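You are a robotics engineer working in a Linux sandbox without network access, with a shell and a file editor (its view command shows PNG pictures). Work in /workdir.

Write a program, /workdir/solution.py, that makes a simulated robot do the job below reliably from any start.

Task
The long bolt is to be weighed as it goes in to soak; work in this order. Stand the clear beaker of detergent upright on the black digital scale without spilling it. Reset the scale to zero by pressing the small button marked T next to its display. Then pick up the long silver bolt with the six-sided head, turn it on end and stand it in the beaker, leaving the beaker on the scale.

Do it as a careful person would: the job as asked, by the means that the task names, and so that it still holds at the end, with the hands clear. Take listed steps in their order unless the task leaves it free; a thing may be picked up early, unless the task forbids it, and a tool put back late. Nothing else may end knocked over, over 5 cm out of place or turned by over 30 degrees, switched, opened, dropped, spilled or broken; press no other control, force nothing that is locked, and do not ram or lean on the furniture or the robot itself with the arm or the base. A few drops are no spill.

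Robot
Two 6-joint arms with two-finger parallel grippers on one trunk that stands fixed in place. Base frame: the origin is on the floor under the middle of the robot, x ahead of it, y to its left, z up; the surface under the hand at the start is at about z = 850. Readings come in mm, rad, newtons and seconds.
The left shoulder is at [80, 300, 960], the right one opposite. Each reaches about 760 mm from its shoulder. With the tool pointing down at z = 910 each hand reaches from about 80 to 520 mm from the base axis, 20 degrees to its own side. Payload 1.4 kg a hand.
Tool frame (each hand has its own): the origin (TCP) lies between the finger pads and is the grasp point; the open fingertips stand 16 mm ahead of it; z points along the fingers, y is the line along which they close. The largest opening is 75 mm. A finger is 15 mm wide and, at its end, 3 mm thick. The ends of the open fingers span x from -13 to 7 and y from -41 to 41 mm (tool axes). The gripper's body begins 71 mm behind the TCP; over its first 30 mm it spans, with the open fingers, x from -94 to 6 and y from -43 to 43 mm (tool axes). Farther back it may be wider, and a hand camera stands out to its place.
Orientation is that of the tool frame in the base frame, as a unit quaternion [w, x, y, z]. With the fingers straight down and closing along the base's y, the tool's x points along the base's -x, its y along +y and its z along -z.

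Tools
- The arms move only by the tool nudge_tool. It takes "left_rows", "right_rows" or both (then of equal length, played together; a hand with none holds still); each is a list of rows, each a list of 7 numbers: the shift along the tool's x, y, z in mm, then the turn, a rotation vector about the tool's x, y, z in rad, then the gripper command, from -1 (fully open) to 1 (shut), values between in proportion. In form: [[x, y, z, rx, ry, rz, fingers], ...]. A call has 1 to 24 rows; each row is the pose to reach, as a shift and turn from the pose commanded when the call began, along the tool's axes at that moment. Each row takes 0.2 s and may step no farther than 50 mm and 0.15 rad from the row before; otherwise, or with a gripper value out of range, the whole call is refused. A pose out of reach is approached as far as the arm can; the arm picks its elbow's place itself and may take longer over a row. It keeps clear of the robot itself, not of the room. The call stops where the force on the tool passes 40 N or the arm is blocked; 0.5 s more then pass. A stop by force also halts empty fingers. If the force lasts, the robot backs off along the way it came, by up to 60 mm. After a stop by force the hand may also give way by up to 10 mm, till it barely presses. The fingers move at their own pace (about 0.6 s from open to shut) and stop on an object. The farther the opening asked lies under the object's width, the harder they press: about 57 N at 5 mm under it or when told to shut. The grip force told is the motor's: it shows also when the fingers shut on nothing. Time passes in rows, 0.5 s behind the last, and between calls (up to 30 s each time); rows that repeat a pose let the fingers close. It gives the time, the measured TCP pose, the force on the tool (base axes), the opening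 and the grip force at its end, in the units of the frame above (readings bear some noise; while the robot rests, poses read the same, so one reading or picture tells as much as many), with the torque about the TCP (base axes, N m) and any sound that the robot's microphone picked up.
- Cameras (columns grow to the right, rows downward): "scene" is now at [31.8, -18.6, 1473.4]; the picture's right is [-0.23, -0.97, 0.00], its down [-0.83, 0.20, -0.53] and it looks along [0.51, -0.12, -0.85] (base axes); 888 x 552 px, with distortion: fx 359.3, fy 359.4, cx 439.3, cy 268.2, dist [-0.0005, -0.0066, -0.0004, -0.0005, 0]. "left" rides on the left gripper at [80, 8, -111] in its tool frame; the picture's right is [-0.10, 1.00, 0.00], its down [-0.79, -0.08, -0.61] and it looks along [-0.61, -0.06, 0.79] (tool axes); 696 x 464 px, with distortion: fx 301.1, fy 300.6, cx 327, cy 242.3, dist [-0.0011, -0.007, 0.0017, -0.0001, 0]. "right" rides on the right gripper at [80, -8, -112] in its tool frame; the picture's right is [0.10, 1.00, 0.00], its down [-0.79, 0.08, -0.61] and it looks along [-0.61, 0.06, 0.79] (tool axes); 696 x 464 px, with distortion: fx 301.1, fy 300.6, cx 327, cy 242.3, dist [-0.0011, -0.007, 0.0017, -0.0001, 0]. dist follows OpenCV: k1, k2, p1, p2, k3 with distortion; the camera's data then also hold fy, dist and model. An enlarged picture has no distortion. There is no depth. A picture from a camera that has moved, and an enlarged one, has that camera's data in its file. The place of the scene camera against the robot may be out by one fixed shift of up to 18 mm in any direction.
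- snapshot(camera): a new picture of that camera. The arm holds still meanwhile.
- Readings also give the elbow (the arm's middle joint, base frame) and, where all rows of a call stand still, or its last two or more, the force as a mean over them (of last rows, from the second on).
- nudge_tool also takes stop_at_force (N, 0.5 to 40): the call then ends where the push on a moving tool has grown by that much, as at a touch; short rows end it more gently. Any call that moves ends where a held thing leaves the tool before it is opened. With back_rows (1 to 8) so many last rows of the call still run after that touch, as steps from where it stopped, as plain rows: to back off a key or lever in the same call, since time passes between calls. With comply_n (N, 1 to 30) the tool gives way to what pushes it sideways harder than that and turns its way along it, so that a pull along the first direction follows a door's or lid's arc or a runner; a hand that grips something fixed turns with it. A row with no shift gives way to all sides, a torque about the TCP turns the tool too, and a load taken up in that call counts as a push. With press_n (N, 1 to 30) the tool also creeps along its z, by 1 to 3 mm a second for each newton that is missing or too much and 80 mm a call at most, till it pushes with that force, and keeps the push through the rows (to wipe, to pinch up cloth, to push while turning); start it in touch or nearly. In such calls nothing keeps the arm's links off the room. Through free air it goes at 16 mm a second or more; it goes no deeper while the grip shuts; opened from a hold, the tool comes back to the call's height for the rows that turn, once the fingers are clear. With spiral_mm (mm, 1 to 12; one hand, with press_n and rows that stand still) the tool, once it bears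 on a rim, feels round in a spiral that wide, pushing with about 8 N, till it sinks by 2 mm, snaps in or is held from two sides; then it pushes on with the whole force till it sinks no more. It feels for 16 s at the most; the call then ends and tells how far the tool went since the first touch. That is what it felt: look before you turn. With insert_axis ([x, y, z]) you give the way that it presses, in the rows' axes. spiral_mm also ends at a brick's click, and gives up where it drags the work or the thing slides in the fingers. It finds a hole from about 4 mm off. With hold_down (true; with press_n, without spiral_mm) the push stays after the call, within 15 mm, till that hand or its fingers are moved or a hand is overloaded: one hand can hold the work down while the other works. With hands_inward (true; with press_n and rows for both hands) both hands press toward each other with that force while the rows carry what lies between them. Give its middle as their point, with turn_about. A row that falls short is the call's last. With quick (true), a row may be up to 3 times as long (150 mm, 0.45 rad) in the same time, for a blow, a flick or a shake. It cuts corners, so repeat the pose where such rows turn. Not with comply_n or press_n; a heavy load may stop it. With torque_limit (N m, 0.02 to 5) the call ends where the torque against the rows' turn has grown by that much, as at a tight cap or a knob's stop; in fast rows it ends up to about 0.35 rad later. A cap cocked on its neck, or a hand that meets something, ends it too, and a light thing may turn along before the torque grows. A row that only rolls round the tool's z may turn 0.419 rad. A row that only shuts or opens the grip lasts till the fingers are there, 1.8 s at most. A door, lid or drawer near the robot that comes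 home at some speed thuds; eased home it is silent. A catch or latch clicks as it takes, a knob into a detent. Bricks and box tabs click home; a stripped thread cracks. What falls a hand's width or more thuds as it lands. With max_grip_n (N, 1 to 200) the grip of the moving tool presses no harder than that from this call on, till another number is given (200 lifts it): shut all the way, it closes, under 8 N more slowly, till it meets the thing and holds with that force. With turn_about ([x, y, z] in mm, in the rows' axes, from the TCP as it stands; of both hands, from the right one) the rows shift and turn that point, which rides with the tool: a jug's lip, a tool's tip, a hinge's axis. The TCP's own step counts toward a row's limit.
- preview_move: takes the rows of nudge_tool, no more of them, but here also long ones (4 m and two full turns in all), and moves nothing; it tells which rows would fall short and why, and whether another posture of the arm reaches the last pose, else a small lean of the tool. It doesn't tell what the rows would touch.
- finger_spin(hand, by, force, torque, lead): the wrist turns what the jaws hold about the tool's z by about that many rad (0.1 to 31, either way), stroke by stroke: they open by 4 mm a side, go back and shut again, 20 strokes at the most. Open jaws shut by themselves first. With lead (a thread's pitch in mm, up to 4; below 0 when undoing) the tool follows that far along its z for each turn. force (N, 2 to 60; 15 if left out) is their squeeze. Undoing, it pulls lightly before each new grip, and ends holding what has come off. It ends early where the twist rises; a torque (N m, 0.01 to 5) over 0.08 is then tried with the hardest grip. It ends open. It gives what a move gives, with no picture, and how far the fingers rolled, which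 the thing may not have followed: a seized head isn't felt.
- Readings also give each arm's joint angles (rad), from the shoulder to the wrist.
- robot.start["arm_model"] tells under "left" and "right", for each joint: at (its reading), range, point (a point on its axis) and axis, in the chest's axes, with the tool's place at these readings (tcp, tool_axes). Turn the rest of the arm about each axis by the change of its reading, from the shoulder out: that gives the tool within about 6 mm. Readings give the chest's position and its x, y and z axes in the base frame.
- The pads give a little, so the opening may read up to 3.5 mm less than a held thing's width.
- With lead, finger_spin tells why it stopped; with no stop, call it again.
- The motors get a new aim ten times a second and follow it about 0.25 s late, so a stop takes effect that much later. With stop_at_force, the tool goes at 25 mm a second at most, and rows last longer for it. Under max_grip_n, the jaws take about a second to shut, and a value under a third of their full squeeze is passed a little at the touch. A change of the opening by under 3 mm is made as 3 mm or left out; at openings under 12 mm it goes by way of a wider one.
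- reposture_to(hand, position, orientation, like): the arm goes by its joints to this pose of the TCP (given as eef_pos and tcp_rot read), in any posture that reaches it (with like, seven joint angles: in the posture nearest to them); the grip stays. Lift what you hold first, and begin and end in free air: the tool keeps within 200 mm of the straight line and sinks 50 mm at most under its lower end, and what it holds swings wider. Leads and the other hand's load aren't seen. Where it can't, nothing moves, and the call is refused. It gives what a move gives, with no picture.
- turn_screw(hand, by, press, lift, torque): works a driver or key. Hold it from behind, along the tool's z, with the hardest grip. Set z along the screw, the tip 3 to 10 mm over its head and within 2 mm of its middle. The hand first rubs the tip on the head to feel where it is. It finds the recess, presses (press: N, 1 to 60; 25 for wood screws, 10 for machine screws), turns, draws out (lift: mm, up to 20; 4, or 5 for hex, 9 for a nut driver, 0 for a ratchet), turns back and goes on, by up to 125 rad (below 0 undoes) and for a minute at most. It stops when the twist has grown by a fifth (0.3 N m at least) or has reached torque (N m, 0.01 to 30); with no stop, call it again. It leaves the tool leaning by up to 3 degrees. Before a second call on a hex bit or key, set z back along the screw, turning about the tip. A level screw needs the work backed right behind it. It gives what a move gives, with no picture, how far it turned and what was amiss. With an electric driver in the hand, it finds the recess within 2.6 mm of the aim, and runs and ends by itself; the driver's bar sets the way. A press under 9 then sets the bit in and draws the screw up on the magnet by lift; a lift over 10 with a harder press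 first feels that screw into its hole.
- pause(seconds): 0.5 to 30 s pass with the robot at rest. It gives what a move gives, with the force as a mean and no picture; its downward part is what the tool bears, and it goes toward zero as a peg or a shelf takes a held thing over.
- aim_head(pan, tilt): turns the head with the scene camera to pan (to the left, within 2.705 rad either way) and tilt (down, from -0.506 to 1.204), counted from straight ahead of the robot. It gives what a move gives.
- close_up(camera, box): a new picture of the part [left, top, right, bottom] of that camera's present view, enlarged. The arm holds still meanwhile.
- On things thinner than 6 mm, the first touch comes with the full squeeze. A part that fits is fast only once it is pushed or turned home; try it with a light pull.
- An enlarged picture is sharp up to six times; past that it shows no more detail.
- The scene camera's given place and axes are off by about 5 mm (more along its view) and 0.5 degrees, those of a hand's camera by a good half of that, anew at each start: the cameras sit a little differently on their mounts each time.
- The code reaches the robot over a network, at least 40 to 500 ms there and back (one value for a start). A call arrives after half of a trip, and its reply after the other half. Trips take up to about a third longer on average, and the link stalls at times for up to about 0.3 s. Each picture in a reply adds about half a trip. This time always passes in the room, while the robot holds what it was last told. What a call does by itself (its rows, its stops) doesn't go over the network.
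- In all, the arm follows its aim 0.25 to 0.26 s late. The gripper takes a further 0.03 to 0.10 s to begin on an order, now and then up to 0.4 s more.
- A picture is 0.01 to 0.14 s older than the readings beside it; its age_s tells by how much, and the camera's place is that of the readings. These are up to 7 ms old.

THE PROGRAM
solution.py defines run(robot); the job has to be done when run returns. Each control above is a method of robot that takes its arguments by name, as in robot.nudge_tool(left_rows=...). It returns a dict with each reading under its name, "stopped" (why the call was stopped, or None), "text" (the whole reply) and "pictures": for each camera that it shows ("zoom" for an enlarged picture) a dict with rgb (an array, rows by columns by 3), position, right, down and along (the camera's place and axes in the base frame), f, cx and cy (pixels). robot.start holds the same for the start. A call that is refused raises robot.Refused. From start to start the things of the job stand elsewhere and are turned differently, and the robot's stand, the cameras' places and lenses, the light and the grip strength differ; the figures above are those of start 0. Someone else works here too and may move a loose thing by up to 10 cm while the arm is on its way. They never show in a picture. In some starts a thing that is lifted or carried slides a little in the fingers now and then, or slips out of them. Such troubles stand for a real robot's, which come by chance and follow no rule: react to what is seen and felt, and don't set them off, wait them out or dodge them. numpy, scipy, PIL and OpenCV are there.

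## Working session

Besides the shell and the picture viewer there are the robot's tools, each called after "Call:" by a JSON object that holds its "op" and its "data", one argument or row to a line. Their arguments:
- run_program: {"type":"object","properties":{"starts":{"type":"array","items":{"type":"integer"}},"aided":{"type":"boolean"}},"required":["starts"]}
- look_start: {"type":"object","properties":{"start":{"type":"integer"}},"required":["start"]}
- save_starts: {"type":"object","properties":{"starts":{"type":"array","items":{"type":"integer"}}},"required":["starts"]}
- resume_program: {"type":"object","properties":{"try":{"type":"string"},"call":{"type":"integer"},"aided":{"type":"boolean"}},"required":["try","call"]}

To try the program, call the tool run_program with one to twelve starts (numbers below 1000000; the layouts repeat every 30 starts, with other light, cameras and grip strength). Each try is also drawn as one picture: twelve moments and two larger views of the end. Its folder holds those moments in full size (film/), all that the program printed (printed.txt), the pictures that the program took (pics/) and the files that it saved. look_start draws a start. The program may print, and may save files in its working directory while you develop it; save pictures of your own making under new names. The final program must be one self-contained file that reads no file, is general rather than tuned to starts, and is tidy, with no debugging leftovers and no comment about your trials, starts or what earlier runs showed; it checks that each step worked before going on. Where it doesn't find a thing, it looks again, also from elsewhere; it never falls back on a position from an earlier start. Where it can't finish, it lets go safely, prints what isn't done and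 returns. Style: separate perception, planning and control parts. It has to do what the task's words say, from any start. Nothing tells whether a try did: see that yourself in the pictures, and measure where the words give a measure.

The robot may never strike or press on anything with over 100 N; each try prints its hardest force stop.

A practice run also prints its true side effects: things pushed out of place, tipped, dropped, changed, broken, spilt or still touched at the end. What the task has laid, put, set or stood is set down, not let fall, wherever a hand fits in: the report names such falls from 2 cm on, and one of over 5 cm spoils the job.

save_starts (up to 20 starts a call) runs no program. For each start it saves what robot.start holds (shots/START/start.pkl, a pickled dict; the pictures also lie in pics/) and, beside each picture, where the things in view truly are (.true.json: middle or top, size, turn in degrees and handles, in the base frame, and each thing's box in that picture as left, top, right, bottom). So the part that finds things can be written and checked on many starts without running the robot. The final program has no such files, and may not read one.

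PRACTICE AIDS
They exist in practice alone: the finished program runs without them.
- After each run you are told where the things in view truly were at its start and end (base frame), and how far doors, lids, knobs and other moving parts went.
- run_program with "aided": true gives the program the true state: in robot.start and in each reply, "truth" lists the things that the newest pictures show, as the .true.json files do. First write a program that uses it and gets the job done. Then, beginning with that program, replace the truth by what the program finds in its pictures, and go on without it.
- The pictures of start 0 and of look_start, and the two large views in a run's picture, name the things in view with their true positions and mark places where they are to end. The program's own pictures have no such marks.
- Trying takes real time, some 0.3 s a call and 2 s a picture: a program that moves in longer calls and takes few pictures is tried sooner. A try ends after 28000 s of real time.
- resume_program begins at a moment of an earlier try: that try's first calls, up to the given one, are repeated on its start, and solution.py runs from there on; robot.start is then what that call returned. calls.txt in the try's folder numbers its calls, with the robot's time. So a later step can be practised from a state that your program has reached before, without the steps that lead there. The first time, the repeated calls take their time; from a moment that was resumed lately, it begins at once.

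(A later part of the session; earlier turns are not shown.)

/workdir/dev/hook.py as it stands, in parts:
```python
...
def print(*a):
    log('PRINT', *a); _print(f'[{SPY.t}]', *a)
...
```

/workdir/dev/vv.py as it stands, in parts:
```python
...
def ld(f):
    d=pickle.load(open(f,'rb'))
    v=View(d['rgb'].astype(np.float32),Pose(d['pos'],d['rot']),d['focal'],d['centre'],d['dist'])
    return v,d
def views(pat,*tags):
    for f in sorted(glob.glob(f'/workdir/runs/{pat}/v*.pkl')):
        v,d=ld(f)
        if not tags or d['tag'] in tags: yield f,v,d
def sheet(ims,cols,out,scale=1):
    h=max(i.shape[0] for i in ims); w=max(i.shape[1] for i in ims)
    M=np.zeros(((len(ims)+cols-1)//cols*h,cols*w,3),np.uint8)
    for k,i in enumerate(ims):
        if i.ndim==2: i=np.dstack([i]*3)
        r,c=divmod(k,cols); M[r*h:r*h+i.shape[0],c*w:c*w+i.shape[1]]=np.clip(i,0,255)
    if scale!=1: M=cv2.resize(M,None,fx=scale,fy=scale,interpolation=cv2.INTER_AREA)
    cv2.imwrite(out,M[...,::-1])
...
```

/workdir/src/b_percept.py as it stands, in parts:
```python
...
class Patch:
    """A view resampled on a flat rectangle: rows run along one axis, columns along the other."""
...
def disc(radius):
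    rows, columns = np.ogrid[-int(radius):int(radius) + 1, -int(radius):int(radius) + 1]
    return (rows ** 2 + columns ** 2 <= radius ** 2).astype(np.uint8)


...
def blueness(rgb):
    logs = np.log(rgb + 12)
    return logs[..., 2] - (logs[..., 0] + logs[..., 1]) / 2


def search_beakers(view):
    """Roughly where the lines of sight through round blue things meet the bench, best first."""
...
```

```bash
cd /workdir && cat src/e_arm.py src/f_job.py
```

```text
# ---------------------------------------------------------------------------------------------
# Control
# ---------------------------------------------------------------------------------------------

class Trouble(Exception):
    """A step did not go as planned; the job looks again and carries on from what it sees."""


def need(thing, complaint):
    if thing is None or (isinstance(thing, (bool, np.bool_)) and not thing):
        raise Trouble(complaint)
    return thing


def zoom_box(view, points):
    """The part of a view, in its own proportions and at most six times smaller, round points."""
    pixels = np.clip(view.project(np.asarray(points)), 0, view.size)
    low, high = pixels.min(0), pixels.max(0)
    extent = view.size * np.clip(((high - low) / view.size).max(), 1 / 6, 1)
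    corner = np.clip((low + high - extent) / 2, 0, view.size - extent)
    return [int(value) for value in (*corner, *(corner + extent))]


def square(middle, half):
    return middle + np.array([[1, 1, 0], [1, -1, 0], [-1, 1, 0], [-1, -1, 0]]) * half


class Arm:
    """One arm with its hand camera. Its joints are soft, so it is steered by its readings."""

    CREEP = 4.0

    def __init__(self, robot, side):
        self.robot, self.side = robot, side
        self.outward = 1 if side == 'left' else -1
        self.kin = Kinematics(robot.start['arm_model'][side], np.array(robot.start['chest position']))
        self.opening = FULL_OPENING
        self.mount_error = np.zeros(3)
        self._read(robot.start)
        self.lens = View.of(robot.start['pictures'][side])
        self.mount = Pose(self.reading.to_local(self.lens.pose.pos),
                          self.reading.rot.T @ self.lens.pose.rot)

    def _read(self, reply):
        w, x, y, z = reply[self.side + '_tcp_rot']
        self.reading = Pose(np.array(reply[self.side + '_eef_pos'], float),
                            Rotation.from_quat([x, y, z, w]).as_matrix())
        self.width = reply[self.side + '_width']
        self.clicked = 'click' in reply.get('text', '')

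    @property
    def pose(self):
        return self.kin.actual(self.reading)

    def follow(self, path, **options):
        """Move the aim as a path leads on from the present pose."""
        start, *aims = [self.kin.reading(pose) for pose in (self.pose, *path)]
        fingers = 1 - 2 * self.opening / FULL_OPENING
        for leg in np.array_split(aims, (len(aims) + 15) // 16):
            rows = [[*map(float, start.to_local(aim.pos)),
                     *map(float, rotvec(start.rot.T @ aim.rot)), fingers] for aim in leg]
            try:
                reply = self.robot.nudge_tool(**{self.side + '_rows': rows}, **options)
            except self.robot.Refused as refusal:
                raise Trouble(f'a move of the {self.side} arm was refused: {refusal}') from None
            self._read(reply)
            if reply['stopped']:
                raise Trouble(f"the {self.side} arm was stopped: {reply['stopped']}")
            start = leg[-1]

    def shift(self, shift, step=15.0):
        self.follow(straight_path(self.pose, self.pose.shifted(shift), step))

    def move(self, goal, step=25.0, within=None):
        """Go straight to a pose; with within, correct until the readings are that close to it."""
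        need(self.kin.slack(goal) > -0.06, f'a pose is out of reach of the {self.side} arm')
        self.follow(straight_path(self.pose, goal, step))
        if within:
            self.settle(goal, within)

    def settle(self, goal, within):
        for _ in range(6):
            if norm(goal.pos - self.pose.pos) < within:
                break
            self.follow(straight_path(self.pose, goal, 10.0))

    def travel(self, goal, floor=BENCH + 135, step=40.0, load=()):
        """Go to a pose far off, over the top of everything on the bench."""
        need(self.kin.slack(goal) > -0.06, f'a pose is out of reach of the {self.side} arm')
        self.follow(arched_path(self.kin, self.pose, goal, floor, step, load))
        self.settle(goal, 6.0)

    def feel(self, goal, way=-UP, early=8.0, ease=False):
        """Creep on until the hand stalls on something, which is expected at goal. With ease, take
        the push off again. Tells how far short of goal it stalled."""
        lag, self.clicked = 0.0, False
        for _ in range(40):
            before = self.pose.pos
            ahead = (goal.pos - before) @ way
            if ahead < -16:
                break
            if self.clicked or lag > (6 if ahead < early else 20):
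                if ease:
                    self.shift(-0.8 * lag * way)
                return ahead
            self.shift(self.CREEP * way + 0.5 * (goal.pos - before - ahead * way))
            moved = (self.pose.pos - before) @ way
            lag = lag + self.CREEP - moved if moved < 0.45 * self.CREEP else 0.0
        raise Trouble(f'the {self.side} hand met nothing where it should have')

    def park(self):
        yaw = self.outward * 0.35
        goal = Pose(self.kin.outpost(yaw, 340, BENCH + 300), attitude(yaw, 1.5))
        if norm(goal.pos - self.pose.pos) > 40:
            self.travel(goal)

    def grip(self, opening, force=200):
        self.opening = opening
        self.follow([self.pose] * 2, max_grip_n=force)

    def _placed(self, camera):
        """The pose that the hand camera really has when it is said to be at camera."""
        return Pose(self.pose.to_base(self.reading.to_local(camera.pos) + self.mount_error),
                    self.pose.rot @ self.reading.rot.T @ camera.rot)

    def look(self, points=None):
        """A picture of the hand camera, enlarged round points if they are given."""
        if points is None:
            picture = self.robot.snapshot(camera=self.side)['pictures'][self.side]
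        else:
            camera = Pose(self.reading.to_base(self.mount.pos), self.reading.rot @ self.mount.rot)
            box = zoom_box(replace(self.lens, pose=self._placed(camera)), points)
            picture = self.robot.close_up(camera=self.side, box=box)['pictures']['zoom']
        view = View.of(picture)
        return replace(view, pose=self._placed(view.pose))

    def calibrate_camera(self):
        """With the hand parked, its open fingertips show against the wall."""
        view = self.look(self.pose.to_base([[5, 55, 30], [5, -55, 30], [-15, 55, 0], [-15, -55, 0]]))
        error = find_mount_error(view, self.pose)
        if error is not None:
            self.mount_error += error

    def calibrate_joints(self, scale, mat_heading, aside):
        """Face the scale and learn from the mat and the display where the hand really is."""
        yaw = self.kin.azimuth(scale.display)
        self.travel(Pose(self.kin.outpost(yaw + aside, 425, BENCH + 155), attitude(yaw, 0.35)))
        view = self.look()
        levelling = level_camera(view, view.pose.pos + 140 * heading(yaw), 170, mat_heading,
                                 np.radians(7.5), 14)
        if levelling is None:
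            return False
        swing, rise = levelling
        tcp = view.pose.pos + rise * UP + swing @ (self.pose.pos - view.pose.pos)
        self.kin.calibrate(self.reading, Pose(tcp, swing @ self.pose.rot))
        seen = find_scale(self.look(square(scale.display, 110)), scale.display)
        if seen is None or norm(seen.button - scale.button) > 55:
            return False
        self.kin.trim += level(scale.button - seen.button)
        return True


class Head:
    """The scene camera. Where it does not find a thing, it turns and looks again."""

    AIMS = [(0.0, 0.9), (0.4, 0.95), (-0.4, 0.95), (0.0, 1.15), (0.0, 0.65)]

    def __init__(self, robot):
        self.robot = robot
        self.skew, self.rise = np.eye(3), 0.0
        self.aimed = self.lens = self.mat_heading = None

    def _placed(self, view):
        return replace(view, pose=Pose(view.pose.pos + self.rise * UP, view.pose.rot @ self.skew))

    def aim(self, pan, tilt):
        if self.aimed != (pan, tilt):
            self.robot.aim_head(pan=pan, tilt=tilt)
            self.aimed = (pan, tilt)
            self.lens = View.of(self.robot.snapshot(camera='scene')['pictures']['scene'])

    def look(self, points):
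        box = zoom_box(self._placed(self.lens), points)
        return self._placed(View.of(self.robot.close_up(camera='scene', box=box)['pictures']['zoom']))

    def overview(self):
        x0, x1, y0, y1 = WORK_AREA
        return self.look(list(itertools.product((x0 + 40, x1), (y0 + 40, y1 - 40), (BENCH,))))

    def _search(self, attempt, name):
        for aim in self.AIMS:
            self.aim(*aim)
            found = attempt()
            if found is not None:
                return found
        raise Trouble(f'{name} is not to be seen')

    def calibrate(self):
        def attempt():
            middle = np.array([500.0, 0.0, BENCH])
            view = self.look(square(middle, 150))
            self.mat_heading = find_mat_heading(view, middle)
            if self.mat_heading is None:
                return None
            levelling = level_camera(view, middle, 160, self.mat_heading, np.radians(2), 30)
            return levelling and (view.pose.rot, *levelling)

        axes, swing, rise = self._search(attempt, 'the mat')
        self.skew, self.rise = self.skew @ axes.T @ swing @ axes, self.rise + rise

    def see_scale(self, display):
        """The scale near where it was, and whether it reads zero."""
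        view = self.look(square(display, 95))
        scale = find_scale(view, display)
        return scale and replace(scale, zero=reads_zero(view, scale))

    def locate_scale(self, before=None):
        def attempt():
            scale = before and self.see_scale(before.display)
            if scale is None:
                rough = [display for display, _ in display_outlines(
                    Patch.of_work_area(self.overview(), BENCH + SCALE_HEIGHT, 0.8))]
                scale = next(filter(None, map(self.see_scale, rough[:5])), None)
            return scale

        return self._search(attempt, 'the scale')

    def locate_beaker(self, scale):
        def attempt():
            overview = self.overview()
            for foot in search_beakers(overview):
                raised = overview.on_level(overview.project(foot), scale.pan[2])[0]
                foot = raised if scale.covers(raised) else foot
                foot = fit_beaker(self.look(square(foot + 20 * UP, 85)), foot, False)
                if foot is not None:
                    return foot
            return None

        return self._search(attempt, 'the beaker')

    def locate_bolt(self):
        def attempt():
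            patch = Patch.of_work_area(self.overview(), BENCH + BOLT_AXIS_HEIGHT, 1.5)
            for middle, axis in search_bolts(patch):
                bolt = fit_bolt(self.look(square(middle, 100)), middle, axis)
                if bolt is not None:
                    return bolt
            return None

        return self._search(attempt, 'the bolt')

    def bare_mat(self, bolt):
        """Points of the mat that are free but for the bolt, ready for distance queries."""
        view = self.look(square(np.array([420.0, 0.0, BENCH]), [170, 370, 0]))
        studs = view.on_level(find_studs(view, [420.0, 0.0], [170, 400]), BENCH)
        return cKDTree(np.vstack([studs, np.linspace(bolt.head, bolt.tip, 6)]))


ROUNDS = 8


class Job:
    """Looks at how things stand, does the next missing step, and looks again."""

    def __init__(self, robot):
        self.head = Head(robot)
        self.arms = {side: Arm(robot, side) for side in ('left', 'right')}
        self.kins = {side: arm.kin for side, arm in self.arms.items()}
        self.uncalibrated = list(self.arms.values())
        self.scale = self.beaker = None
        self.placed = self.tared = self.released = self.done = False

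    def missing(self):
        steps = [(self.placed, 'standing the beaker on the scale'), (self.tared, 'zeroing the scale'),
                 (self.done, 'standing the bolt in the beaker')]
        return [name for finished, name in steps if not finished]

    def clear_hands(self):
        for arm in self.arms.values():
            if arm.pose.pos[2] < BENCH + 70:
                arm.shift(45 * UP)
            arm.opening = FULL_OPENING
            arm.park()

    def calibrate(self):
        self.head.calibrate()
        self.scale = self.head.locate_scale(self.scale)
        while self.uncalibrated:
            arm, scale = self.uncalibrated[0], self.scale
            arm.calibrate_camera()
            learnt = any(arm.calibrate_joints(scale, self.head.mat_heading, arm.outward * aside)
                         for aside in (0.0, -0.25, 0.25))
            arm.park()
            self.scale = self.head.locate_scale(scale)
            need(learnt and norm(self.scale.button - scale.button) < 5,
                 f'the {arm.side} hand could not take its bearings')
            self.uncalibrated.pop(0)

    def advance(self):
        self.clear_hands()
        if self.uncalibrated:
            self.calibrate()
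        else:
            self.scale = self.head.locate_scale(self.scale)
        self.beaker = self.head.locate_beaker(self.scale)
        self.placed = self.scale.carries(self.beaker)
        if not self.placed:
            self.tared = False
            self.move_beaker()
        elif not self.tared:
            self.press_tare()
        elif self.released and self.bolt_stands():
            self.done = True
        else:
            self.released = False
            self.move_bolt()

    # --- The beaker

    def move_beaker(self):
        carry = need(plan_carry(self.kins, self.beaker, self.scale),
                     'no arm reaches both the beaker and the pan')
        arm = self.arms[carry.side]
        foot = self.close_in_on_beaker(arm, carry.pitch)
        try:
            arm.move(beaker_hold(arm.kin, foot, carry.pitch), step=8.0, within=4.0)
            arm.grip(0.0, force=25)
            need(abs(arm.width - 2 * BEAKER_RADIUS) < 6, 'the fingers missed the beaker')
            held = arm.pose.to_local(foot)
            try:
                self.carry_beaker(arm, held, carry.pitch,
                                  self.scale.pan_point(carry.depth, carry.width))
            except Trouble:
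                if arm.width > BEAKER_RADIUS:
                    self.carry_beaker(arm, held, carry.pitch, foot)
                raise
        finally:
            arm.grip(FULL_OPENING)
            arm.shift(-(STAND_OFF + 10) * unit(level(arm.pose.rot[:, 2])) + 12 * UP)

    @staticmethod
    def sight_beaker(arm, foot):
        return fit_beaker(arm.look(square(foot + 10 * UP, 70)), foot, True)

    def close_in_on_beaker(self, arm, pitch):
        """Line the open hand up before the beaker by sight. Tells where its foot stands."""
        arm.travel(beaker_lookout(arm.kin, self.beaker))
        foot = need(self.sight_beaker(arm, self.beaker), 'the beaker is no longer where it was')
        need(norm(foot - self.beaker) < 25, 'the beaker has been moved')
        for _ in range(4):
            arm.move(beaker_hold(arm.kin, foot, pitch, back=STAND_OFF), within=3.0)
            seen = need(self.sight_beaker(arm, foot), 'the beaker is no longer where it was')
            need(norm(seen - foot) < 20, 'the beaker has been moved')
            sideways = arm.pose.rot[:, 1]
            foot = (foot + seen) / 2 + sideways * ((seen - foot) @ sideways) / 2
            if abs(arm.pose.to_local(foot + GRIP_HEIGHT * UP)[1]) < 2.0:
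                break
        return foot

    def carry_beaker(self, arm, held, pitch, spot):
        """Take the beaker, whose foot is at held in the tool frame, to a spot and set it down.
        Stage by stage, the hand camera checks where it sits in the fingers."""
        def pose_for(foot):
            rot = attitude(arm.kin.azimuth(foot), pitch)
            return Pose(foot - rot @ held, rot)

        height = self.scale.pan[2] + CARRY_HEIGHT
        start = at_height(arm.pose.to_base(held), height)
        stages = int(np.ceil(norm(level(spot - start)) / 90))
        for stage in np.linspace(start, at_height(spot, height), stages + 1):
            arm.move(pose_for(stage), step=12.0, within=6.0)
            need(arm.width > BEAKER_RADIUS, 'the beaker has left the fingers')
            seen = self.sight_beaker(arm, arm.pose.to_base(held))
            if seen is not None and norm(arm.pose.to_local(seen) - held) > 5:
                held = arm.pose.to_local(seen) * [1, 0, 1]
                arm.settle(pose_for(stage), 6.0)
        arm.settle(pose_for(at_height(spot, height)), 4.0)
        arm.feel(pose_for(spot), early=14.0, ease=True)

    # --- The tare button

    def press_tare(self):
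        side, pitch = need(plan_press(self.kins, self.scale, self.beaker),
                           'no arm reaches the tare button')
        arm, scale = self.arms[side], self.scale

        def look_from(height):
            arm.move(button_touch(arm.kin, scale.button, pitch).shifted(height * UP), within=2.5)
            view = arm.look(square(scale.display + 25 * scale.right, 70))
            seen = need(find_scale(view, scale.display, free_height=True),
                        'the hand camera lost sight of the scale')
            return replace(seen, zero=reads_zero(view, seen))

        arm.grip(0.0, force=20)
        arm.travel(button_touch(arm.kin, scale.button, pitch).shifted(50 * UP))
        scale = look_from(50)
        for extra in (5.0, 10.0, 15.0):
            scale = look_from(20)
            touch = button_touch(arm.kin, scale.button, pitch)
            arm.settle(touch.shifted(20 * UP), 2.5)
            arm.feel(touch)
            if not arm.clicked:
                arm.shift(-extra * UP)
            scale = look_from(50)
            if scale.zero:
                self.tared = True
                return
        raise Trouble('the scale does not read zero after the press')

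    # --- The bolt

    def move_bolt(self):
        bolt = self.head.locate_bolt()
        setting = (self.kins, bolt, self.scale, self.beaker)
        pinch = plan_neck_pinch(*setting, dearest=5.0)
        if pinch is None:
            relay = plan_relay(*setting, self.head.bare_mat(bolt))
            if relay is not None:
                self.relay_bolt(bolt, *relay)
                return
            pinch = need(plan_neck_pinch(*setting, dearest=np.inf), 'no hand can take the bolt')
        arm = self.arms[pinch.side]
        bolt = self.take_bolt(pinch, bolt)
        try:
            self.insert_bolt(arm, pinch.held(bolt))
        except Trouble:
            if arm.width > BOLT_RADIUS / 2:
                self.lay_bolt(pinch, bolt)
            raise

    def take_bolt(self, pinch, bolt):
        """Pinch the bolt and lift it. Tells where it lay."""
        arm = self.arms[pinch.side]
        arm.travel(pinch.lookout(bolt))
        view = arm.look()
        near = search_bolts(Patch(view, bolt.middle, 100, 1.5), count=2)
        seen = need(next(filter(None, (fit_bolt(view, *bar) for bar in near)), None),
                    'the bolt is no longer where it was')
        need(max(norm(seen.head - bolt.head), norm(seen.tip - bolt.tip)) < 20,
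             'the bolt has been moved')
        pose = pinch.pose(seen)
        arm.opening = PINCH_OPENING
        arm.move(pose.shifted(22 * UP), within=2.5)
        need(bool(arm.feel(pose) < 8), 'the fingers landed on something')
        arm.grip(0.0)
        if not BOLT_RADIUS / 2 < arm.width < 2 * BOLT_HEAD_RADIUS + 1:
            arm.grip(PINCH_OPENING)
            raise Trouble('the fingers missed the bolt')
        arm.move(pose.shifted(45 * UP), step=10.0)
        return seen

    def lay_bolt(self, pinch, place):
        arm, pose = self.arms[pinch.side], pinch.pose(place)
        held = pinch.held(place)
        arm.travel(pose.shifted(30 * UP), floor=BENCH + 30, step=25.0, load=(held.head, held.tip))
        arm.feel(pose, ease=True)
        arm.grip(PINCH_OPENING)
        arm.shift(45 * UP)

    def relay_bolt(self, bolt, pinch, place):
        self.take_bolt(pinch, bolt)
        self.lay_bolt(pinch, place)

    def insert_bolt(self, arm, held):
        kin, load = arm.kin, (held.head, held.tip)
        insertion = need(plan_insertion(kin, held, self.beaker)[1], 'the beaker is out of reach')
        yaw = kin.azimuth(self.beaker)
        show = Pose(kin.outpost(yaw, 400, insertion.hover.pos[2]),
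                    turn([0, 0, -0.35 * arm.outward]) @ insertion.hover.rot)
        arm.travel(show, floor=BENCH + 45, step=25.0, load=load)
        view = self.head.look(square(arm.pose.to_base(held.middle), 100))
        held = need(find_held_bolt(view, arm.pose, PINCH_POINT), 'the bolt is not seen in the hand')
        need(norm(held.tip - PINCH_POINT) > BEAKER_HEIGHT - 8, 'the bolt is held too near its middle')
        insertion = need(plan_insertion(kin, held, self.beaker)[1], 'the bolt is held askew')
        arm.move(insertion.hover.shifted(8 * UP))
        arm.settle(insertion.hover, 5.0)
        TAG[0] = 'hover'; self.head.look(square(self.beaker + 100 * UP, 130)); TAG[0] = ''
        way = unit(insertion.seated.pos - insertion.hover.pos)
        arm.move(insertion.seated.shifted(-22 * way), step=10.0)
        arm.feel(insertion.seated, way, early=14.0, ease=True)
        arm.grip(FULL_OPENING)
        self.released = True
        arm.move(arm.pose.shifted(50 * UP - 15 * heading(yaw)), step=12.0, within=10.0)
        arm.shift(-70 * heading(yaw) + 15 * UP, step=25.0)

    def bolt_stands(self):
        view = self.head.look(square(self.beaker + 50 * UP, 100))
        return not self.scale.zero and bolt_in_beaker(view, self.beaker)


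def run(robot):
    job = Job(robot)
    for _ in range(ROUNDS):
        try:
            job.advance()
        except Trouble as trouble:
            print(f'Looking again: {trouble}.')
        if job.done:
            return
    job.clear_hands()
    print('Not done: ' + ', '.join(job.missing()) + '.')
```

```bash
cd /workdir && cat dev/hook.py dev/lg.sh dev/vv.py mk.sh; ls dev
```

```text
# ---- development hooks
import pickle, time, traceback
np.set_printoptions(precision=1, suppress=True, linewidth=220)
LOG = []
def log(*a):
    LOG.append(' '.join(str(x) for x in a))
SHORT = {'cup of bath detergent': 'cup', 'long hex bolt': 'bolt', 'small digital scale': 'scale'}
class Spy:
    def __init__(self, robot):
        self._r = robot; self.start = robot.start; self.Refused = robot.Refused; self.truth = {}; self.n = 0; self.t = 0
        self._take(robot.start)
    def _take(self, r):
        for t in r.get('truth') or []:
            old = self.truth.get(t['name'])
            if t['name'] in SHORT and (old is None or old['centre'] != t['centre'] or old.get('tilt') != t.get('tilt')):
                log('      TRUTH', SHORT[t['name']], t['centre'], 'yaw', t.get('yaw'), 'tilt', t.get('tilt'), t.get('foot_top_z'))
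            self.truth[t['name']] = t
        self.t = r.get('time', self.t)
    def __getattr__(self, name):
        def call(**k):
            r = getattr(self._r, name)(**k); self.n += 1
            if name == 'nudge_tool':
                s = 'left' if 'left_rows' in k else 'right'
                extra = [l for l in r['text'].split('\n') if l.strip() and not l.startswith(('left', 'right', 'time', 'chest', 'head'))]
                a = ARMS[s]; w, x, y, z = r[s + '_tcp_rot']; p = a.kin.actual(Pose(np.array(r[s + '_eef_pos'], float), Rotation.from_quat([x, y, z, w]).as_matrix()))
                who = [f.name for f in traceback.extract_stack()[::-1][2:7] if f.name not in ('wrapped', 'advance', 'run', '_run')][:3]
                log(f"   #{self.n} {r['time']} {s[0]} {len(k[s + '_rows'])}r", p.pos, f"p{np.degrees(np.arccos(-p.rot[2, 2])):.0f}", 'F', np.array(r[s + '_force']), 'w', r[s + '_width'], r[s + '_grip_force'], '<'.join(who), r['stopped'] or '', extra or '')
            self._take(r)
            return r
        return call
SPY = None; ARMS = {}
def _dump(kind, v, arm=None):
    tag = TAG[0] or [f.name for f in traceback.extract_stack()[::-1][2:6] if f.name not in ('attempt', '_search', 'wrapped', '<genexpr>')][0]
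    d = dict(kind=kind, rgb=v.rgb.astype(np.uint8), pos=v.pose.pos, rot=v.pose.rot, focal=v.focal, centre=v.centre, dist=v.dist, truth=dict(SPY.truth), tag=tag,
             arms={s: (a.pose.pos, a.pose.rot, a.width) for s, a in ARMS.items()})
    if arm: d.update(tcp=arm.pose.pos, tool=arm.pose.rot)
    log(f'   v{SPY.n:03d}', kind, tag)
    if DUMP: pickle.dump(d, open(f'v{SPY.n:03d}.pkl', 'wb'))
TAG = ['']; DUMP = True
_al, _hl, _ai = Arm.look, Head.look, Arm.__init__
def _alook(self, *a, **k):
    v = _al(self, *a, **k); _dump(self.side, v, self); return v
def _hlook(self, *a, **k):
    v = _hl(self, *a, **k); _dump('scene', v); return v
def _ainit(self, robot, side):
    _ai(self, robot, side); ARMS[side] = self
Arm.look, Head.look, Arm.__init__ = _alook, _hlook, _ainit
def _show(x):
    if isinstance(x, Scale): return f'Scale(btn {x.button} zero {x.zero})'
    if isinstance(x, Bolt): return f'Bolt(mid {x.middle} yaw {np.degrees(bearing(x.axis)):.0f} len {norm(x.tip - x.head):.0f} axis {x.axis * 100})'
    if isinstance(x, Pinch): return f'Pinch({x.side} at {x.along} s{x.sense} a{np.degrees(x.slant):.0f} b{np.degrees(x.cant):.0f})'
    if isinstance(x, Carry): return f'Carry({x.side} p{np.degrees(x.pitch):.0f} {x.depth:.0f} {x.width:.0f})'
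    if isinstance(x, tuple): return '(' + ', '.join(map(_show, x)) + ')'
    if isinstance(x, np.ndarray) and x.shape == (3, 3): return f'rot{np.degrees(rotvec(x))}'
    if isinstance(x, float): return f'{x:.2f}'
    return str(x)
def _watch(name):
    f = globals()[name]
    def wrapped(*a, **k):
        r = f(*a, **k); log(' =', name, _show(r)); return r
    globals()[name] = wrapped
for _n in ('find_mount_error', 'level_camera', 'find_scale', 'reads_zero', 'fit_beaker', 'fit_bolt', 'plan_carry', 'plan_press', 'plan_neck_pinch', 'plan_relay', 'find_held_bolt', 'bolt_in_beaker'):
    if _n in globals(): _watch(_n)
_print = print
def print(*a):
    log('PRINT', *a); _print(f'[{SPY.t}]', *a)
_run = run
def run(robot):
    global SPY
    SPY = Spy(robot)
    try:
        _run(SPY)
        _print('end', SPY.t, SPY.n)
    finally:
        for s, a in ARMS.items(): log(s, 'bend', np.degrees(a.kin.bend), 'trim', a.kin.trim, 'mount', a.mount_error)
        open('log.txt', 'w').write('\n'.join(LOG) + '\n')
#!/bin/sh
# usage: lg.sh run from to
awk -v a=$2 -v b=$3 '{ if (match($0,/^   [#v][0-9]+/)) n=substr($0,5,RLENGTH-4)+0; if (n>=a && n<=b) print }' /workdir/runs/$1/log.txt | grep -v "<park" | sed 's/ F \[[^]]*\]//; s/shift<feel/feel/; s/<move_b[a-z]*//; s/settle<move/settle/' | awk '/TRUTH/{printf "%s", " |T" substr($0,12); next} /^ =/{printf "%s",$0; next} {printf "\n%s",$0}' | sed 's/  */ /g; s/yaw/y/g'; echo
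import sys,glob,pickle,time,os
exec(''.join(open(f'/workdir/src/{n}.py').read() for n in ('a_head','b_percept')))
np.set_printoptions(precision=1,suppress=True,linewidth=200)
def ld(f):
    d=pickle.load(open(f,'rb'))
    v=View(d['rgb'].astype(np.float32),Pose(d['pos'],d['rot']),d['focal'],d['centre'],d['dist'])
    return v,d
def views(pat,*tags):
    for f in sorted(glob.glob(f'/workdir/runs/{pat}/v*.pkl')):
        v,d=ld(f)
        if not tags or d['tag'] in tags: yield f,v,d
def sheet(ims,cols,out,scale=1):
    h=max(i.shape[0] for i in ims); w=max(i.shape[1] for i in ims)
    M=np.zeros(((len(ims)+cols-1)//cols*h,cols*w,3),np.uint8)
    for k,i in enumerate(ims):
        if i.ndim==2: i=np.dstack([i]*3)
        r,c=divmod(k,cols); M[r*h:r*h+i.shape[0],c*w:c*w+i.shape[1]]=np.clip(i,0,255)
    if scale!=1: M=cv2.resize(M,None,fx=scale,fy=scale,interpolation=cv2.INTER_AREA)
    cv2.imwrite(out,M[...,::-1])
def dots(im,px,col=(255,0,0),r=1):
    for p in np.reshape(px,(-1,2)):
        if np.all(np.abs(p)<1e4): cv2.circle(im,tuple(int(round(x)) for x in p),r,col,-1)
    return im
if __name__=='__main__':
    ims=[v.rgb for f,v,d in views(sys.argv[1],*sys.argv[4:])]
    sheet(ims,int(sys.argv[2]),'/workdir/view/m.png',float(sys.argv[3]))
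#!/bin/sh
cd /workdir
cat src/a_head.py src/b_percept.py src/c_kin.py src/d_plan.py src/e_arm.py src/f_job.py > solution.py
[ "$1" = final ] || cat dev/hook.py >> solution.py
python -c "import ast;ast.parse(open('solution.py').read())" && python -m pyflakes solution.py 2>/dev/null
base.py
err.py
hook.py
jd.pkl
kin.py
lat.py
lat2.py
lg.sh
mont.py
t.py
t_bolt.py
t_btn.py
t_cup.py
t_joint.py
t_joint2.py
t_lev.py
t_plan.py
t_scene.py
tab.py
tp.py
vv.py
x1.py
x2.py
x3.py
```

```bash
cd /workdir && cat runs/009_start13/printed.txt; dev/lg.sh 009_start13 0 400 | cut -c1-260 | head -230
```

```text
[207.6] Looking again: the beaker is not to be seen.
[224.1] Looking again: the beaker is not to be seen.
[240.6] Looking again: the beaker is not to be seen.
[257.4] Looking again: the beaker is not to be seen.
[274.1] Looking again: the beaker is not to be seen.
[290.8] Looking again: the beaker is not to be seen.
[290.8] Not done: standing the beaker on the scale, zeroing the scale, standing the bolt in the beaker.
end 290.8 212
 |T cup [508.0, 208.0, 897.0] y -72.0 tilt 0 [850.0, 945.0] |T bolt [468.0, -219.0, 856.0] y 96.0 tilt 0 [850.0, 862.0]
 #1 1.8 l 5r [300.7 300.2 932.7] p1 w 75.1 0.0 shift<clear_hands 
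 #4 9.2 r 5r [ 394. -301.8 922.4] p1 w 75.1 0.0 shift<clear_hands 
 v010 scene calibrate = level_camera (rot[ 0.2 0.2 -0.2], -8.78)
 v011 scene overview
 v012 scene see_scale = find_scale Scale(btn [673. -89.5 871. ] zero None) = reads_zero True
 v013 left calibrate_camera = find_mount_error [ 2.8 -1.4 -3.9]
 #14 25.7 l 16r [ 430.7 97.8 1009.9] p21 w 75.1 0.0 travel<calibrate_joints<<genexpr> |T scale [760.0, -30.0, 859.0] y -90.0 tilt 0 [850.0, 868.0]
 v015 left calibrate_joints = level_camera (rot[-1.6 -5.1 -3.6], -2.60)
 v016 left calibrate_joints = find_scale Scale(btn [680. -86.7 871. ] zero None)
 v018 scene see_scale = find_scale Scale(btn [673. -89.5 871. ] zero None) = reads_zero True
 v019 right calibrate_camera = find_mount_error [-1.5 1.1 4.5]
 #20 36.9 r 15r [ 450.1 -131.7 1005.9] p21 w 75.1 0.0 travel<calibrate_joints<<genexpr> 
 v021 right calibrate_joints = level_camera (rot[-1.4 -2.1 -2.8], -0.86)
 v022 right calibrate_joints = find_scale Scale(btn [680.6 -92.3 871. ] zero None)
 v024 scene see_scale = find_scale Scale(btn [673. -89.5 871. ] zero None) = reads_zero True
 v025 scene overview
 v026 scene locate_beaker = fit_beaker [507.4 201.5 850. ] = plan_carry Carry(right p76 -36 20)
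 #27 47.8 r 10r [ 523.2 -120.1 1109.7] p59 w 75.1 0.1 travel<close_in_on_beaker 
 #28 50.5 r 9r [443.8 123. 992.4] p41 w 75.1 0.0 travel<close_in_on_beaker 
 #29 51.7 r 1r [440.5 126.5 988.2] p40 w 75.1 0.1 settle<travel<close_in_on_beaker 
 v030 right sight_beaker = fit_beaker [508.6 203.4 852.5]
 #31 55.2 r 9r [466. 163.6 939.1] p76 w 75.1 0.1 move<close_in_on_beaker 
 #32 56.4 r 1r [467.8 162.7 932.6] p76 w 75.1 0.1 settle<close_in_on_beaker 
 #33 57.5 r 1r [469.2 161.6 932.8] p76 w 75.1 0.1 settle<close_in_on_beaker 
 v034 right sight_beaker = fit_beaker [512.1 199.9 854.3]
 #35 59.4 r 1r [472.1 158.1 931.8] p76 w 75.1 0.0 move<close_in_on_beaker 
 #36 60.5 r 1r [472.3 156.8 930.2] p75 w 75.1 0.0 settle<close_in_on_beaker 
 #37 61.7 r 1r [472.7 156.8 931.5] p76 w 75.1 0.0 settle<close_in_on_beaker 
 #38 62.9 r 1r [474.1 155.7 931.8] p76 w 75.1 0.0 settle<close_in_on_beaker 
 #39 64.1 r 1r [473.2 156.8 932.4] p76 w 75.1 0.0 settle<close_in_on_beaker 
 v040 right sight_beaker = fit_beaker [510.9 201.6 855.1]
 #41 66.0 r 1r [472.3 158.3 935. ] p76 w 75.1 0.1 move<close_in_on_beaker 
 v042 right sight_beaker = fit_beaker [510. 202.1 855.2]
 #43 69.7 r 10r [509.2 203.3 958.6] p78 w 75.1 0.1 move 
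 #44 71.7 r 5r [510.5 202.1 937.2] p76 w 75.1 0.0 settle 
 #45 73.2 r 2r [510.5 202. 937.3] p76 w 69.9 25.5 grip |T cup [508.0, 208.0, 898.0] y -72.0 tilt 0 [850.0, 945.0]
 #46 75.4 r 6r [509.6 200.9 941. ] p73 w 69.9 25.0 move<carry_beaker |T cup [506.0, 205.0, 899.0] y -72.0 tilt 3 [849.0, 950.0]
 #47 77.5 r 6r [508.7 198.9 964.1] p74 w 69.9 25.0 settle<carry_beaker |T cup [505.0, 204.0, 922.0] y -72.0 tilt 3 [872.0, 971.0]
 #48 79.2 r 4r [509.7 202.7 975.8] p76 w 69.9 25.2 settle<carry_beaker |T cup [507.0, 208.0, 933.0] y -72.0 tilt 1 [885.0, 981.0]
 v049 right sight_beaker = fit_beaker [503.8 197. 897. ]
 #50 81.1 r 1r [515. 207.6 992.4] p78 w 69.9 25.3 settle<carry_beaker |T cup [513.0, 215.0, 951.0] y -72.0 tilt 2 [902.0, 1000.0]
 #51 83.1 r 5r [515.6 209.9 972.2] p76 w 69.9 25.8 settle<carry_beaker |T cup [514.0, 215.0, 931.0] y -72.0 tilt 0 [883.0, 979.0]
 #52 86.0 r 10r [573.9 147.1 964.1] p76 w 69.6 23.4 move<carry_beaker |T cup [567.0, 153.0, 917.0] y -79.0 tilt 0 [869.0, 965.0]
 #53 87.2 r 1r [575.4 142.2 959.5] p75 w 69.6 23.6 settle<carry_beaker |T cup [568.0, 148.0, 911.0] y -79.0 tilt 1 [863.0, 960.0]
 #54 89.0 r 4r [574.6 142.1 969.2] p76 w 69.6 22.9 settle<carry_beaker |T cup [568.0, 148.0, 922.0] y -79.0 tilt 0 [874.0, 969.0]
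 v055 right sight_beaker = fit_beaker [572.4 152.7 885.3]
 #56 91.8 r 4r [561.7 133.9 976. ] p76 w 69.6 23.3 settle<carry_beaker |T cup [557.0, 138.0, 928.0] y -79.0 tilt 0 [880.0, 976.0]
 #57 94.9 r 10r [618.9 72.1 994.3] p78 w 69.6 22.9 move<carry_beaker |T cup [614.0, 80.0, 948.0] y -86.0 tilt 2 [899.0, 997.0]
 #58 96.7 r 4r [621.1 70.7 973.4] p76 w 69.6 22.7 settle<carry_beaker |T cup [615.0, 79.0, 927.0] y -86.0 tilt 0 [879.0, 975.0]
 v059 right sight_beaker = fit_beaker [619.9 79.9 889.8]
 #60 100.7 r 10r [679. 8.8 977.4] p76 w 69.6 23.3 move<carry_beaker |T cup [674.0, 19.0, 931.0] y -93.0 tilt 1 [883.0, 979.0]
 v061 right sight_beaker = fit_beaker [799.5 7. 905.7]
 #62 105.3 r 13r [589.7 -38.1 948.4] p75 w 69.6 23.7 settle<carry_beaker |T cup [584.0, -30.0, 903.0] y -94.0 tilt 1 [854.0, 951.0]
 #63 107.0 r 4r [587.8 -36.9 963.2] p76 w 69.6 23.2 settle<carry_beaker |T cup [584.0, -31.0, 918.0] y -94.0 tilt 1 [870.0, 966.0]
 #64 109.8 r 9r [636.2 -88.8 978.4] p77 w 69.6 23.3 move<carry_beaker |T cup [634.0, -79.0, 933.0] y -99.0 tilt 2 [884.0, 982.0]
 #65 111.6 r 4r [641.1 -89.1 962.8] p76 w 69.6 23.0 settle<carry_beaker |T cup [637.0, -79.0, 918.0] y -100.0 tilt 1 [870.0, 966.0]
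 v066 right sight_beaker = fit_beaker [831.8 -27.4 894.6]
 #67 116.0 r 12r [ 555.2 -121.1 946.9] p75 w 69.6 23.2 settle<carry_beaker ['heard: click'] |T cup [551.0, -114.0, 902.0] y -100.0 tilt 1 [854.0, 950.0]
 #68 117.8 r 4r [ 551.7 -122.3 959.7] p76 w 69.6 23.3 settle<carry_beaker |T cup [549.0, -116.0, 915.0] y -100.0 tilt 1 [867.0, 963.0]
 #69 119.0 r 1r [ 551.7 -122. 960.5] p76 w 69.6 22.6 feel<carry_beaker |T cup [550.0, -116.0, 916.0] y -100.0 tilt 1 [868.0, 964.0]
 #70 120.1 r 1r [ 553.2 -122. 963.2] p77 w 69.6 23.5 feel<carry_beaker |T cup [551.0, -115.0, 919.0] y -100.0 tilt 2 [870.0, 968.0]
 #71 121.3 r 1r [ 552.9 -122.1 961.4] p77 w 69.6 23.1 feel<carry_beaker |T cup [551.0, -115.0, 917.0] y -100.0 tilt 2 [868.0, 966.0]
 #72 122.5 r 1r [ 553. -121.3 957.3] p77 w 69.6 23.2 feel<carry_beaker |T cup [552.0, -115.0, 913.0] y -100.0 tilt 2 [864.0, 963.0]
 #73 123.7 r 1r [ 553. -120.9 953.6] p77 w 69.6 23.1 feel<carry_beaker |T cup [552.0, -114.0, 909.0] y -100.0 tilt 2 [860.0, 958.0]
 #74 124.9 r 1r [ 551.5 -120.1 949.2] p77 w 69.6 23.3 feel<carry_beaker |T cup [550.0, -114.0, 905.0] y -100.0 tilt 2 [856.0, 954.0]
 #75 126.0 r 1r [ 551.6 -120.3 945.7] p77 w 69.6 23.0 feel<carry_beaker |T cup [550.0, -113.0, 901.0] y -100.0 tilt 2 [852.0, 950.0]
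 #76 127.3 r 1r [ 552.2 -121. 942.8] p77 w 69.6 23.1 feel<carry_beaker |T cup [551.0, -113.0, 899.0] y -100.0 tilt 2 [849.0, 948.0]
 #77 128.4 r 1r [ 553.4 -120.7 942.6] p78 w 69.6 23.7 feel<carry_beaker |T cup [551.0, -113.0, 898.0] y -100.0 tilt 2 [849.0, 947.0]
 #78 129.6 r 1r [ 554.6 -120.2 942. ] p79 w 69.6 23.8 feel<carry_beaker |T cup [552.0, -113.0, 898.0] y -100.0 tilt 1 [850.0, 946.0]
 #79 130.8 r 1r [ 554.6 -120.3 942.4] p79 w 69.6 23.0 feel<carry_beaker 
 #80 132.2 r 2r [ 554.9 -120.6 943.3] p79 w 75.1 0.1 grip |T cup [553.0, -112.0, 897.0] y -100.0 tilt 0 [850.0, 945.0]
 #81 134.5 r 7r [ 492.6 -142.3 955.9] p79 w 75.1 0.1 shift 
 v083 scene see_scale = find_scale Scale(btn [673. -89.5 871. ] zero None) = reads_zero True
 v084 scene overview
 v085 scene locate_beaker = fit_beaker [ 550.8 -118.9 850. ] = plan_carry Carry(right p76 -36 20)
 #86 144.4 r 12r [ 457.3 -154.1 998.3] p41 w 75.1 0.1 travel<close_in_on_beaker 
 #87 145.6 r 1r [ 458.1 -151.3 992.5] p40 w 75.1 0.1 settle<travel<close_in_on_beaker 
 v088 right sight_beaker = fit_beaker [ 550.2 -119.7 851.2]
 #89 149.2 r 9r [ 494.3 -137.6 931.8] p76 w 75.1 0.1 move<close_in_on_beaker 
 v090 right sight_beaker = fit_beaker [ 550.9 -120.8 851.6]
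 #91 151.2 r 1r [ 495.1 -139.9 932.2] p76 w 75.1 0.0 move<close_in_on_beaker 
 v092 right sight_beaker = fit_beaker [ 550.9 -122.9 852. ]
 #93 153.2 r 1r [ 495.7 -141.6 931.9] p76 w 75.1 0.0 move<close_in_on_beaker 
 v094 right sight_beaker = fit_beaker [ 551.2 -123. 852. ]
 #95 156.9 r 10r [ 550.8 -124. 934.6] p76 w 75.1 0.0 move 
 #96 158.8 r 2r [ 551. -123.5 934.7] p76 w 70.3 25.4 grip |T cup [554.0, -113.0, 898.0] y -102.0 tilt 1 [850.0, 946.0]
 #97 161.0 r 6r [ 546.4 -125.9 946.5] p72 w 70.3 25.2 move<carry_beaker |T cup [546.0, -116.0, 908.0] y -102.0 tilt 5 [857.0, 959.0]
 #98 163.0 r 5r [ 550.7 -124.1 971.9] p75 w 70.3 25.2 settle<carry_beaker |T cup [553.0, -115.0, 933.0] y -102.0 tilt 2 [885.0, 982.0] |T cup [553.0, -115.0, 933.0] y -102.0 tilt 1 [885.0, 982.0]
 v099 right sight_beaker = fit_beaker [ 548. -124.5 891.3]
 #100 166.4 r 8r [ 615.3 -100.2 993.8] p78 w 70.3 25.3 move<carry_beaker |T cup [619.0, -90.0, 956.0] y -102.0 tilt 2 [907.0, 1005.0]
 #101 168.3 r 4r [ 615.8 -100.1 980.2] p76 w 70.3 25.4 settle<carry_beaker |T cup [619.0, -88.0, 942.0] y -102.0 tilt 1 [894.0, 990.0] |T cup [619.0, -89.0, 942.0] y -102.0 tilt 1 [894.0, 990.0]
 v102 right sight_beaker = fit_beaker [617.1 -99.1 898.4]
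 #103 171.6 r 8r [678. -77.3 972.7] p76 w 70.3 25.6 move<carry_beaker |T cup [681.0, -65.0, 934.0] y -102.0 tilt 1 [886.0, 983.0]
 v104 right sight_beaker = fit_beaker [678.3 -76. 891.5]
 #105 175.0 r 8r [743. -54.5 977.7] p76 w 70.3 25.8 move<carry_beaker |T cup [746.0, -41.0, 937.0] y -102.0 tilt 1 [889.0, 986.0]
 v106 right sight_beaker = fit_beaker [743.3 -53.4 895.9]
 #107 177.0 r 1r [742.6 -54. 972.1] p76 w 70.3 25.5 feel<carry_beaker |T cup [745.0, -41.0, 932.0] y -102.0 tilt 1 [883.0, 980.0]
 #108 178.1 r 1r [742.7 -54.5 969. ] p76 w 70.3 25.2 feel<carry_beaker |T cup [745.0, -41.0, 928.0] y -102.0 tilt 1 [880.0, 976.0]
 #109 179.5 r 1r [742.1 -54. 961.4] p75 w 70.3 25.3 feel<carry_beaker |T cup [744.0, -42.0, 921.0] y -102.0 tilt 2 [873.0, 970.0]
 #110 180.7 r 1r [742.1 -53.7 957.1] p76 w 70.3 25.3 feel<carry_beaker |T cup [745.0, -41.0, 916.0] y -102.0 tilt 1 [868.0, 965.0]
 #111 181.9 r 1r [742.9 -53.8 956.7] p76 w 70.3 25.0 feel<carry_beaker |T cup [746.0, -41.0, 916.0] y -102.0 tilt 1 [868.0, 964.0]
 #112 183.0 r 1r [744. -53.5 956.4] p77 w 70.3 26.1 feel<carry_beaker |T cup [747.0, -40.0, 916.0] y -102.0 tilt 1 [868.0, 964.0]
 #113 184.2 r 1r [743.9 -53.3 956.3] p77 w 70.3 25.5 feel<carry_beaker 
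 #114 185.6 r 2r [744. -53.6 956.7] p77 w 75.1 0.1 grip |T cup [748.0, -40.0, 915.0] y -102.0 tilt 0 [868.0, 963.0]
 #115 187.9 r 7r [680.7 -75.2 974.5] p77 w 75.1 0.0 shift 
 v119 scene see_scale = find_scale Scale(btn [673. -89.5 871. ] zero None) = reads_zero False
 v120 scene overview
 v123 scene overview
 v126 scene overview
 v129 scene overview
 v132 scene overview
PRINT Looking again: the beaker is not to be seen.
 v135 scene see_scale = find_scale Scale(btn [673. -89.5 871. ] zero None) = reads_zero False
 v136 scene overview
 v139 scene overview
 v142 scene overview
 v145 scene overview
 v148 scene overview
PRINT Looking again: the beaker is not to be seen.
 v151 scene see_scale = find_scale Scale(btn [672.9 -89.5 871. ] zero None) = reads_zero False
 v152 scene overview
 v155 scene overview
 v158 scene overview
 v161 scene overview
 v164 scene overview
PRINT Looking again: the beaker is not to be seen.
 v167 scene see_scale = find_scale Scale(btn [673. -89.5 871. ] zero None) = reads_zero False
 v168 scene overview
 v171 scene overview
 v174 scene overview
 v177 scene overview
 v180 scene overview
PRINT Looking again: the beaker is not to be seen.
 v183 scene see_scale = find_scale Scale(btn [673. -89.5 871. ] zero None) = reads_zero False
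 v184 scene overview
 v187 scene overview
 v190 scene overview
 v193 scene overview
 v196 scene overview
PRINT Looking again: the beaker is not to be seen.
 v199 scene see_scale = find_scale Scale(btn [673. -89.5 871. ] zero None) = reads_zero False
 v200 scene overview
 v203 scene overview
 v206 scene overview
 v209 scene overview
 v212 scene overview
PRINT Looking again: the beaker is not to be seen.
PRINT Not done: standing the beaker on the scale, zeroing the scale, standing the bolt in the beaker.
left bend [ 0. 0. 0. -5.3 -0.5 -3.7] trim [-24.7 -2.1 3.5] mount [ 2.8 -1.4 -3.9]
right bend [ 0. 0. 0. -1.3 3. 1.8] trim [-10.5 0.8 0.4] mount [-1.5 1.1 4.5]
```

```bash
cd /workdir/dev && cat > t1.py <<'E'
from vv import *
ims=[]
for n in (49,55,59,61,66,99,104,106):
    v,d=ld(f'/workdir/runs/009_start13/v{n:03d}.pkl'); ims.append(v.rgb)
sheet(ims,4,'/workdir/view/m.png',0.6)
ims=[]
for n in (25,120):
    v,d=ld(f'/workdir/runs/009_start13/v{n:03d}.pkl'); ims.append(v.rgb*1.5)
sheet(ims,2,'/workdir/view/m2.png',1)
E
python t1.py
```

```text
(no output)
```

View /workdir/view/m.png

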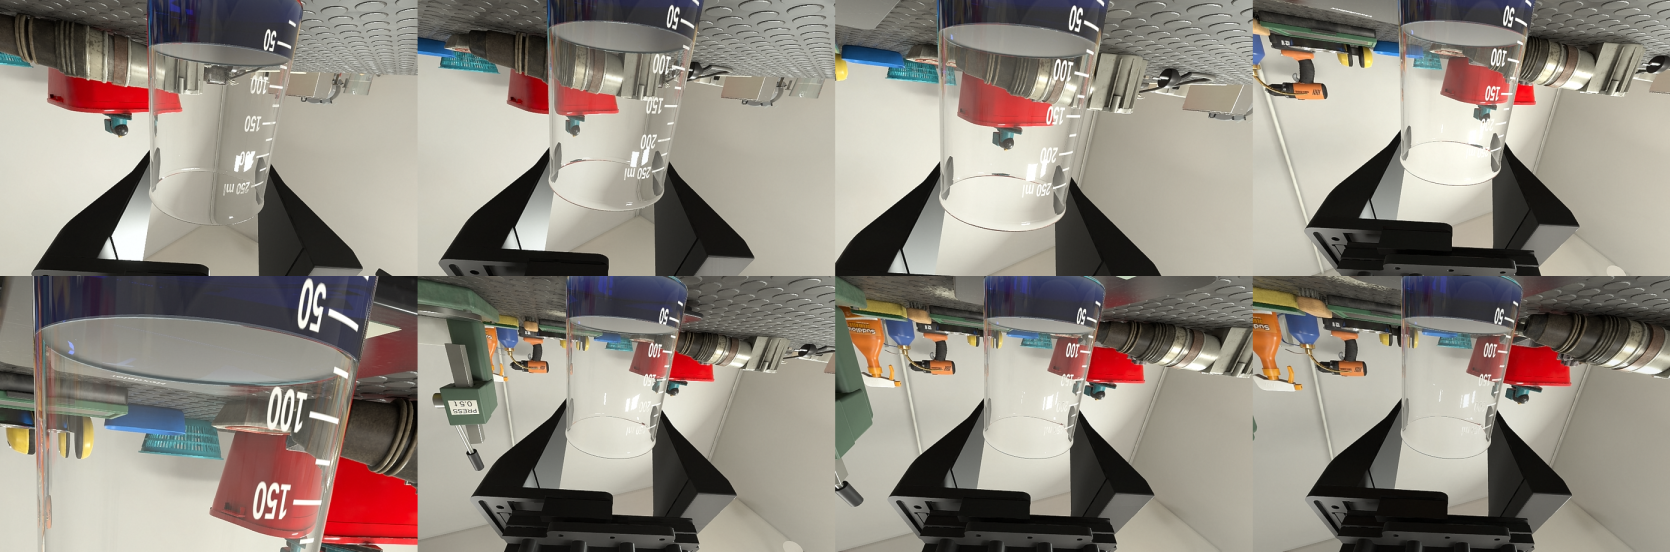

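View /workdir/view/m2.png

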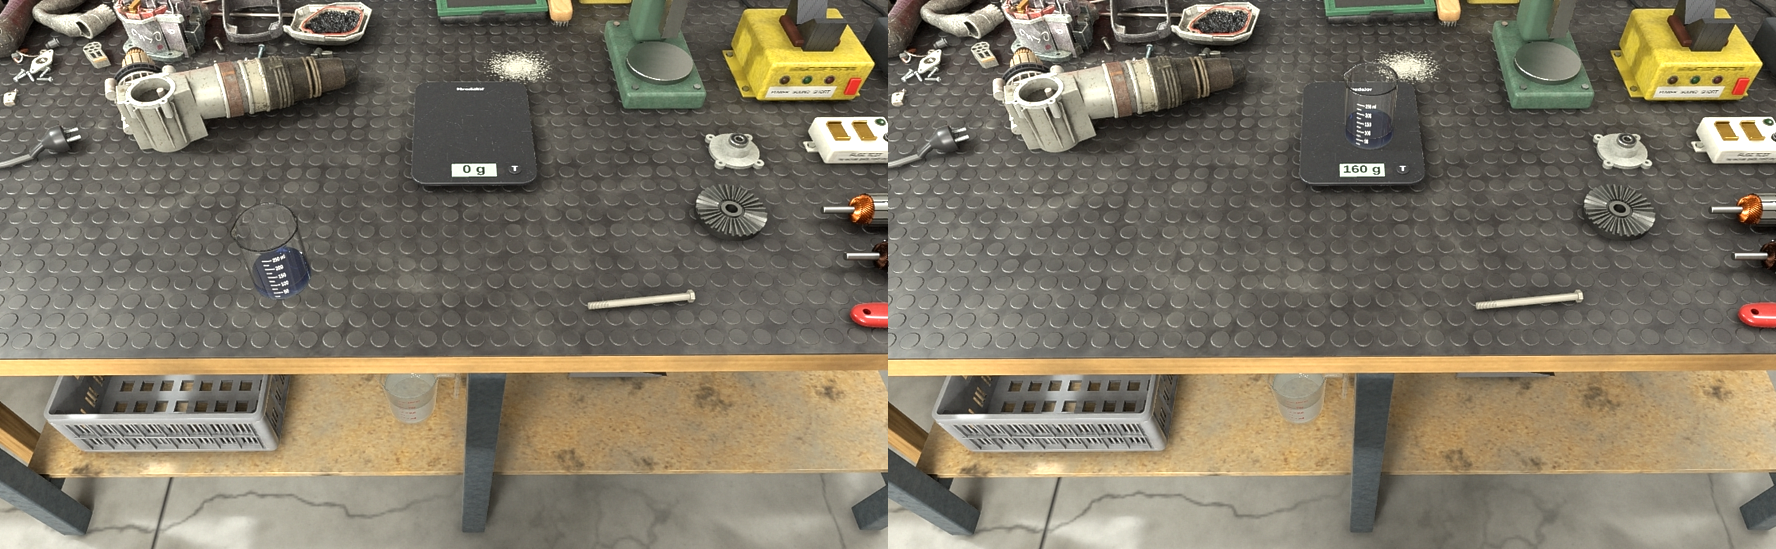

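```bash
cd /workdir/dev && cat > t1.py <<'E'
from vv import *
ims=[]
for run,tags in (('009_start13',None),('008_start3',None),('009_start1',None),('009_start21',None),('009_start5',None)):
    for f,v,d in views(run,'overview'):
        t=d['truth'].get('cup of bath detergent')
        if t and t['foot_top_z'][0]>860:
            c=np.array([*t['centre'][:2],878.])
            p=Patch(v,c,110,1.0)
            b=blueness(p.rgb)
            core=b[disc(20).shape[0]*0+90:131,90:131]
            print(f,p.rgb[100:120,100:120].mean((0,1)),np.round(core.mean(),3),np.round(np.median(b),3), search_beakers(v))
            ims+= [np.vstack([p.rgb*1.5,np.dstack([cv2.GaussianBlur(b,(0,0),1.5)*700+40]*3)])]
            break
sheet(ims,5,'/workdir/view/m.png',1.5)
E
python t1.py
```

```text
/workdir/runs/009_start13/v120.pkl [86.8 87.  87. ] 0.044 -0.032 []
/workdir/runs/008_start3/v062.pkl [80.9 85.  91.7] 0.101 -0.006 [array([689.,  17., 850.])]
/workdir/runs/009_start1/v062.pkl [62.  62.5 70.8] 0.086 -0.05 [array([681., -35., 850.])]
/workdir/runs/009_start21/v058.pkl [58.8 57.8 64.6] 0.055 -0.077 [array([719., -25., 850.])]
/workdir/runs/009_start5/v062.pkl [71.5 68.6 74.8] 0.068 -0.053 [array([737.,  25., 850.])]
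```

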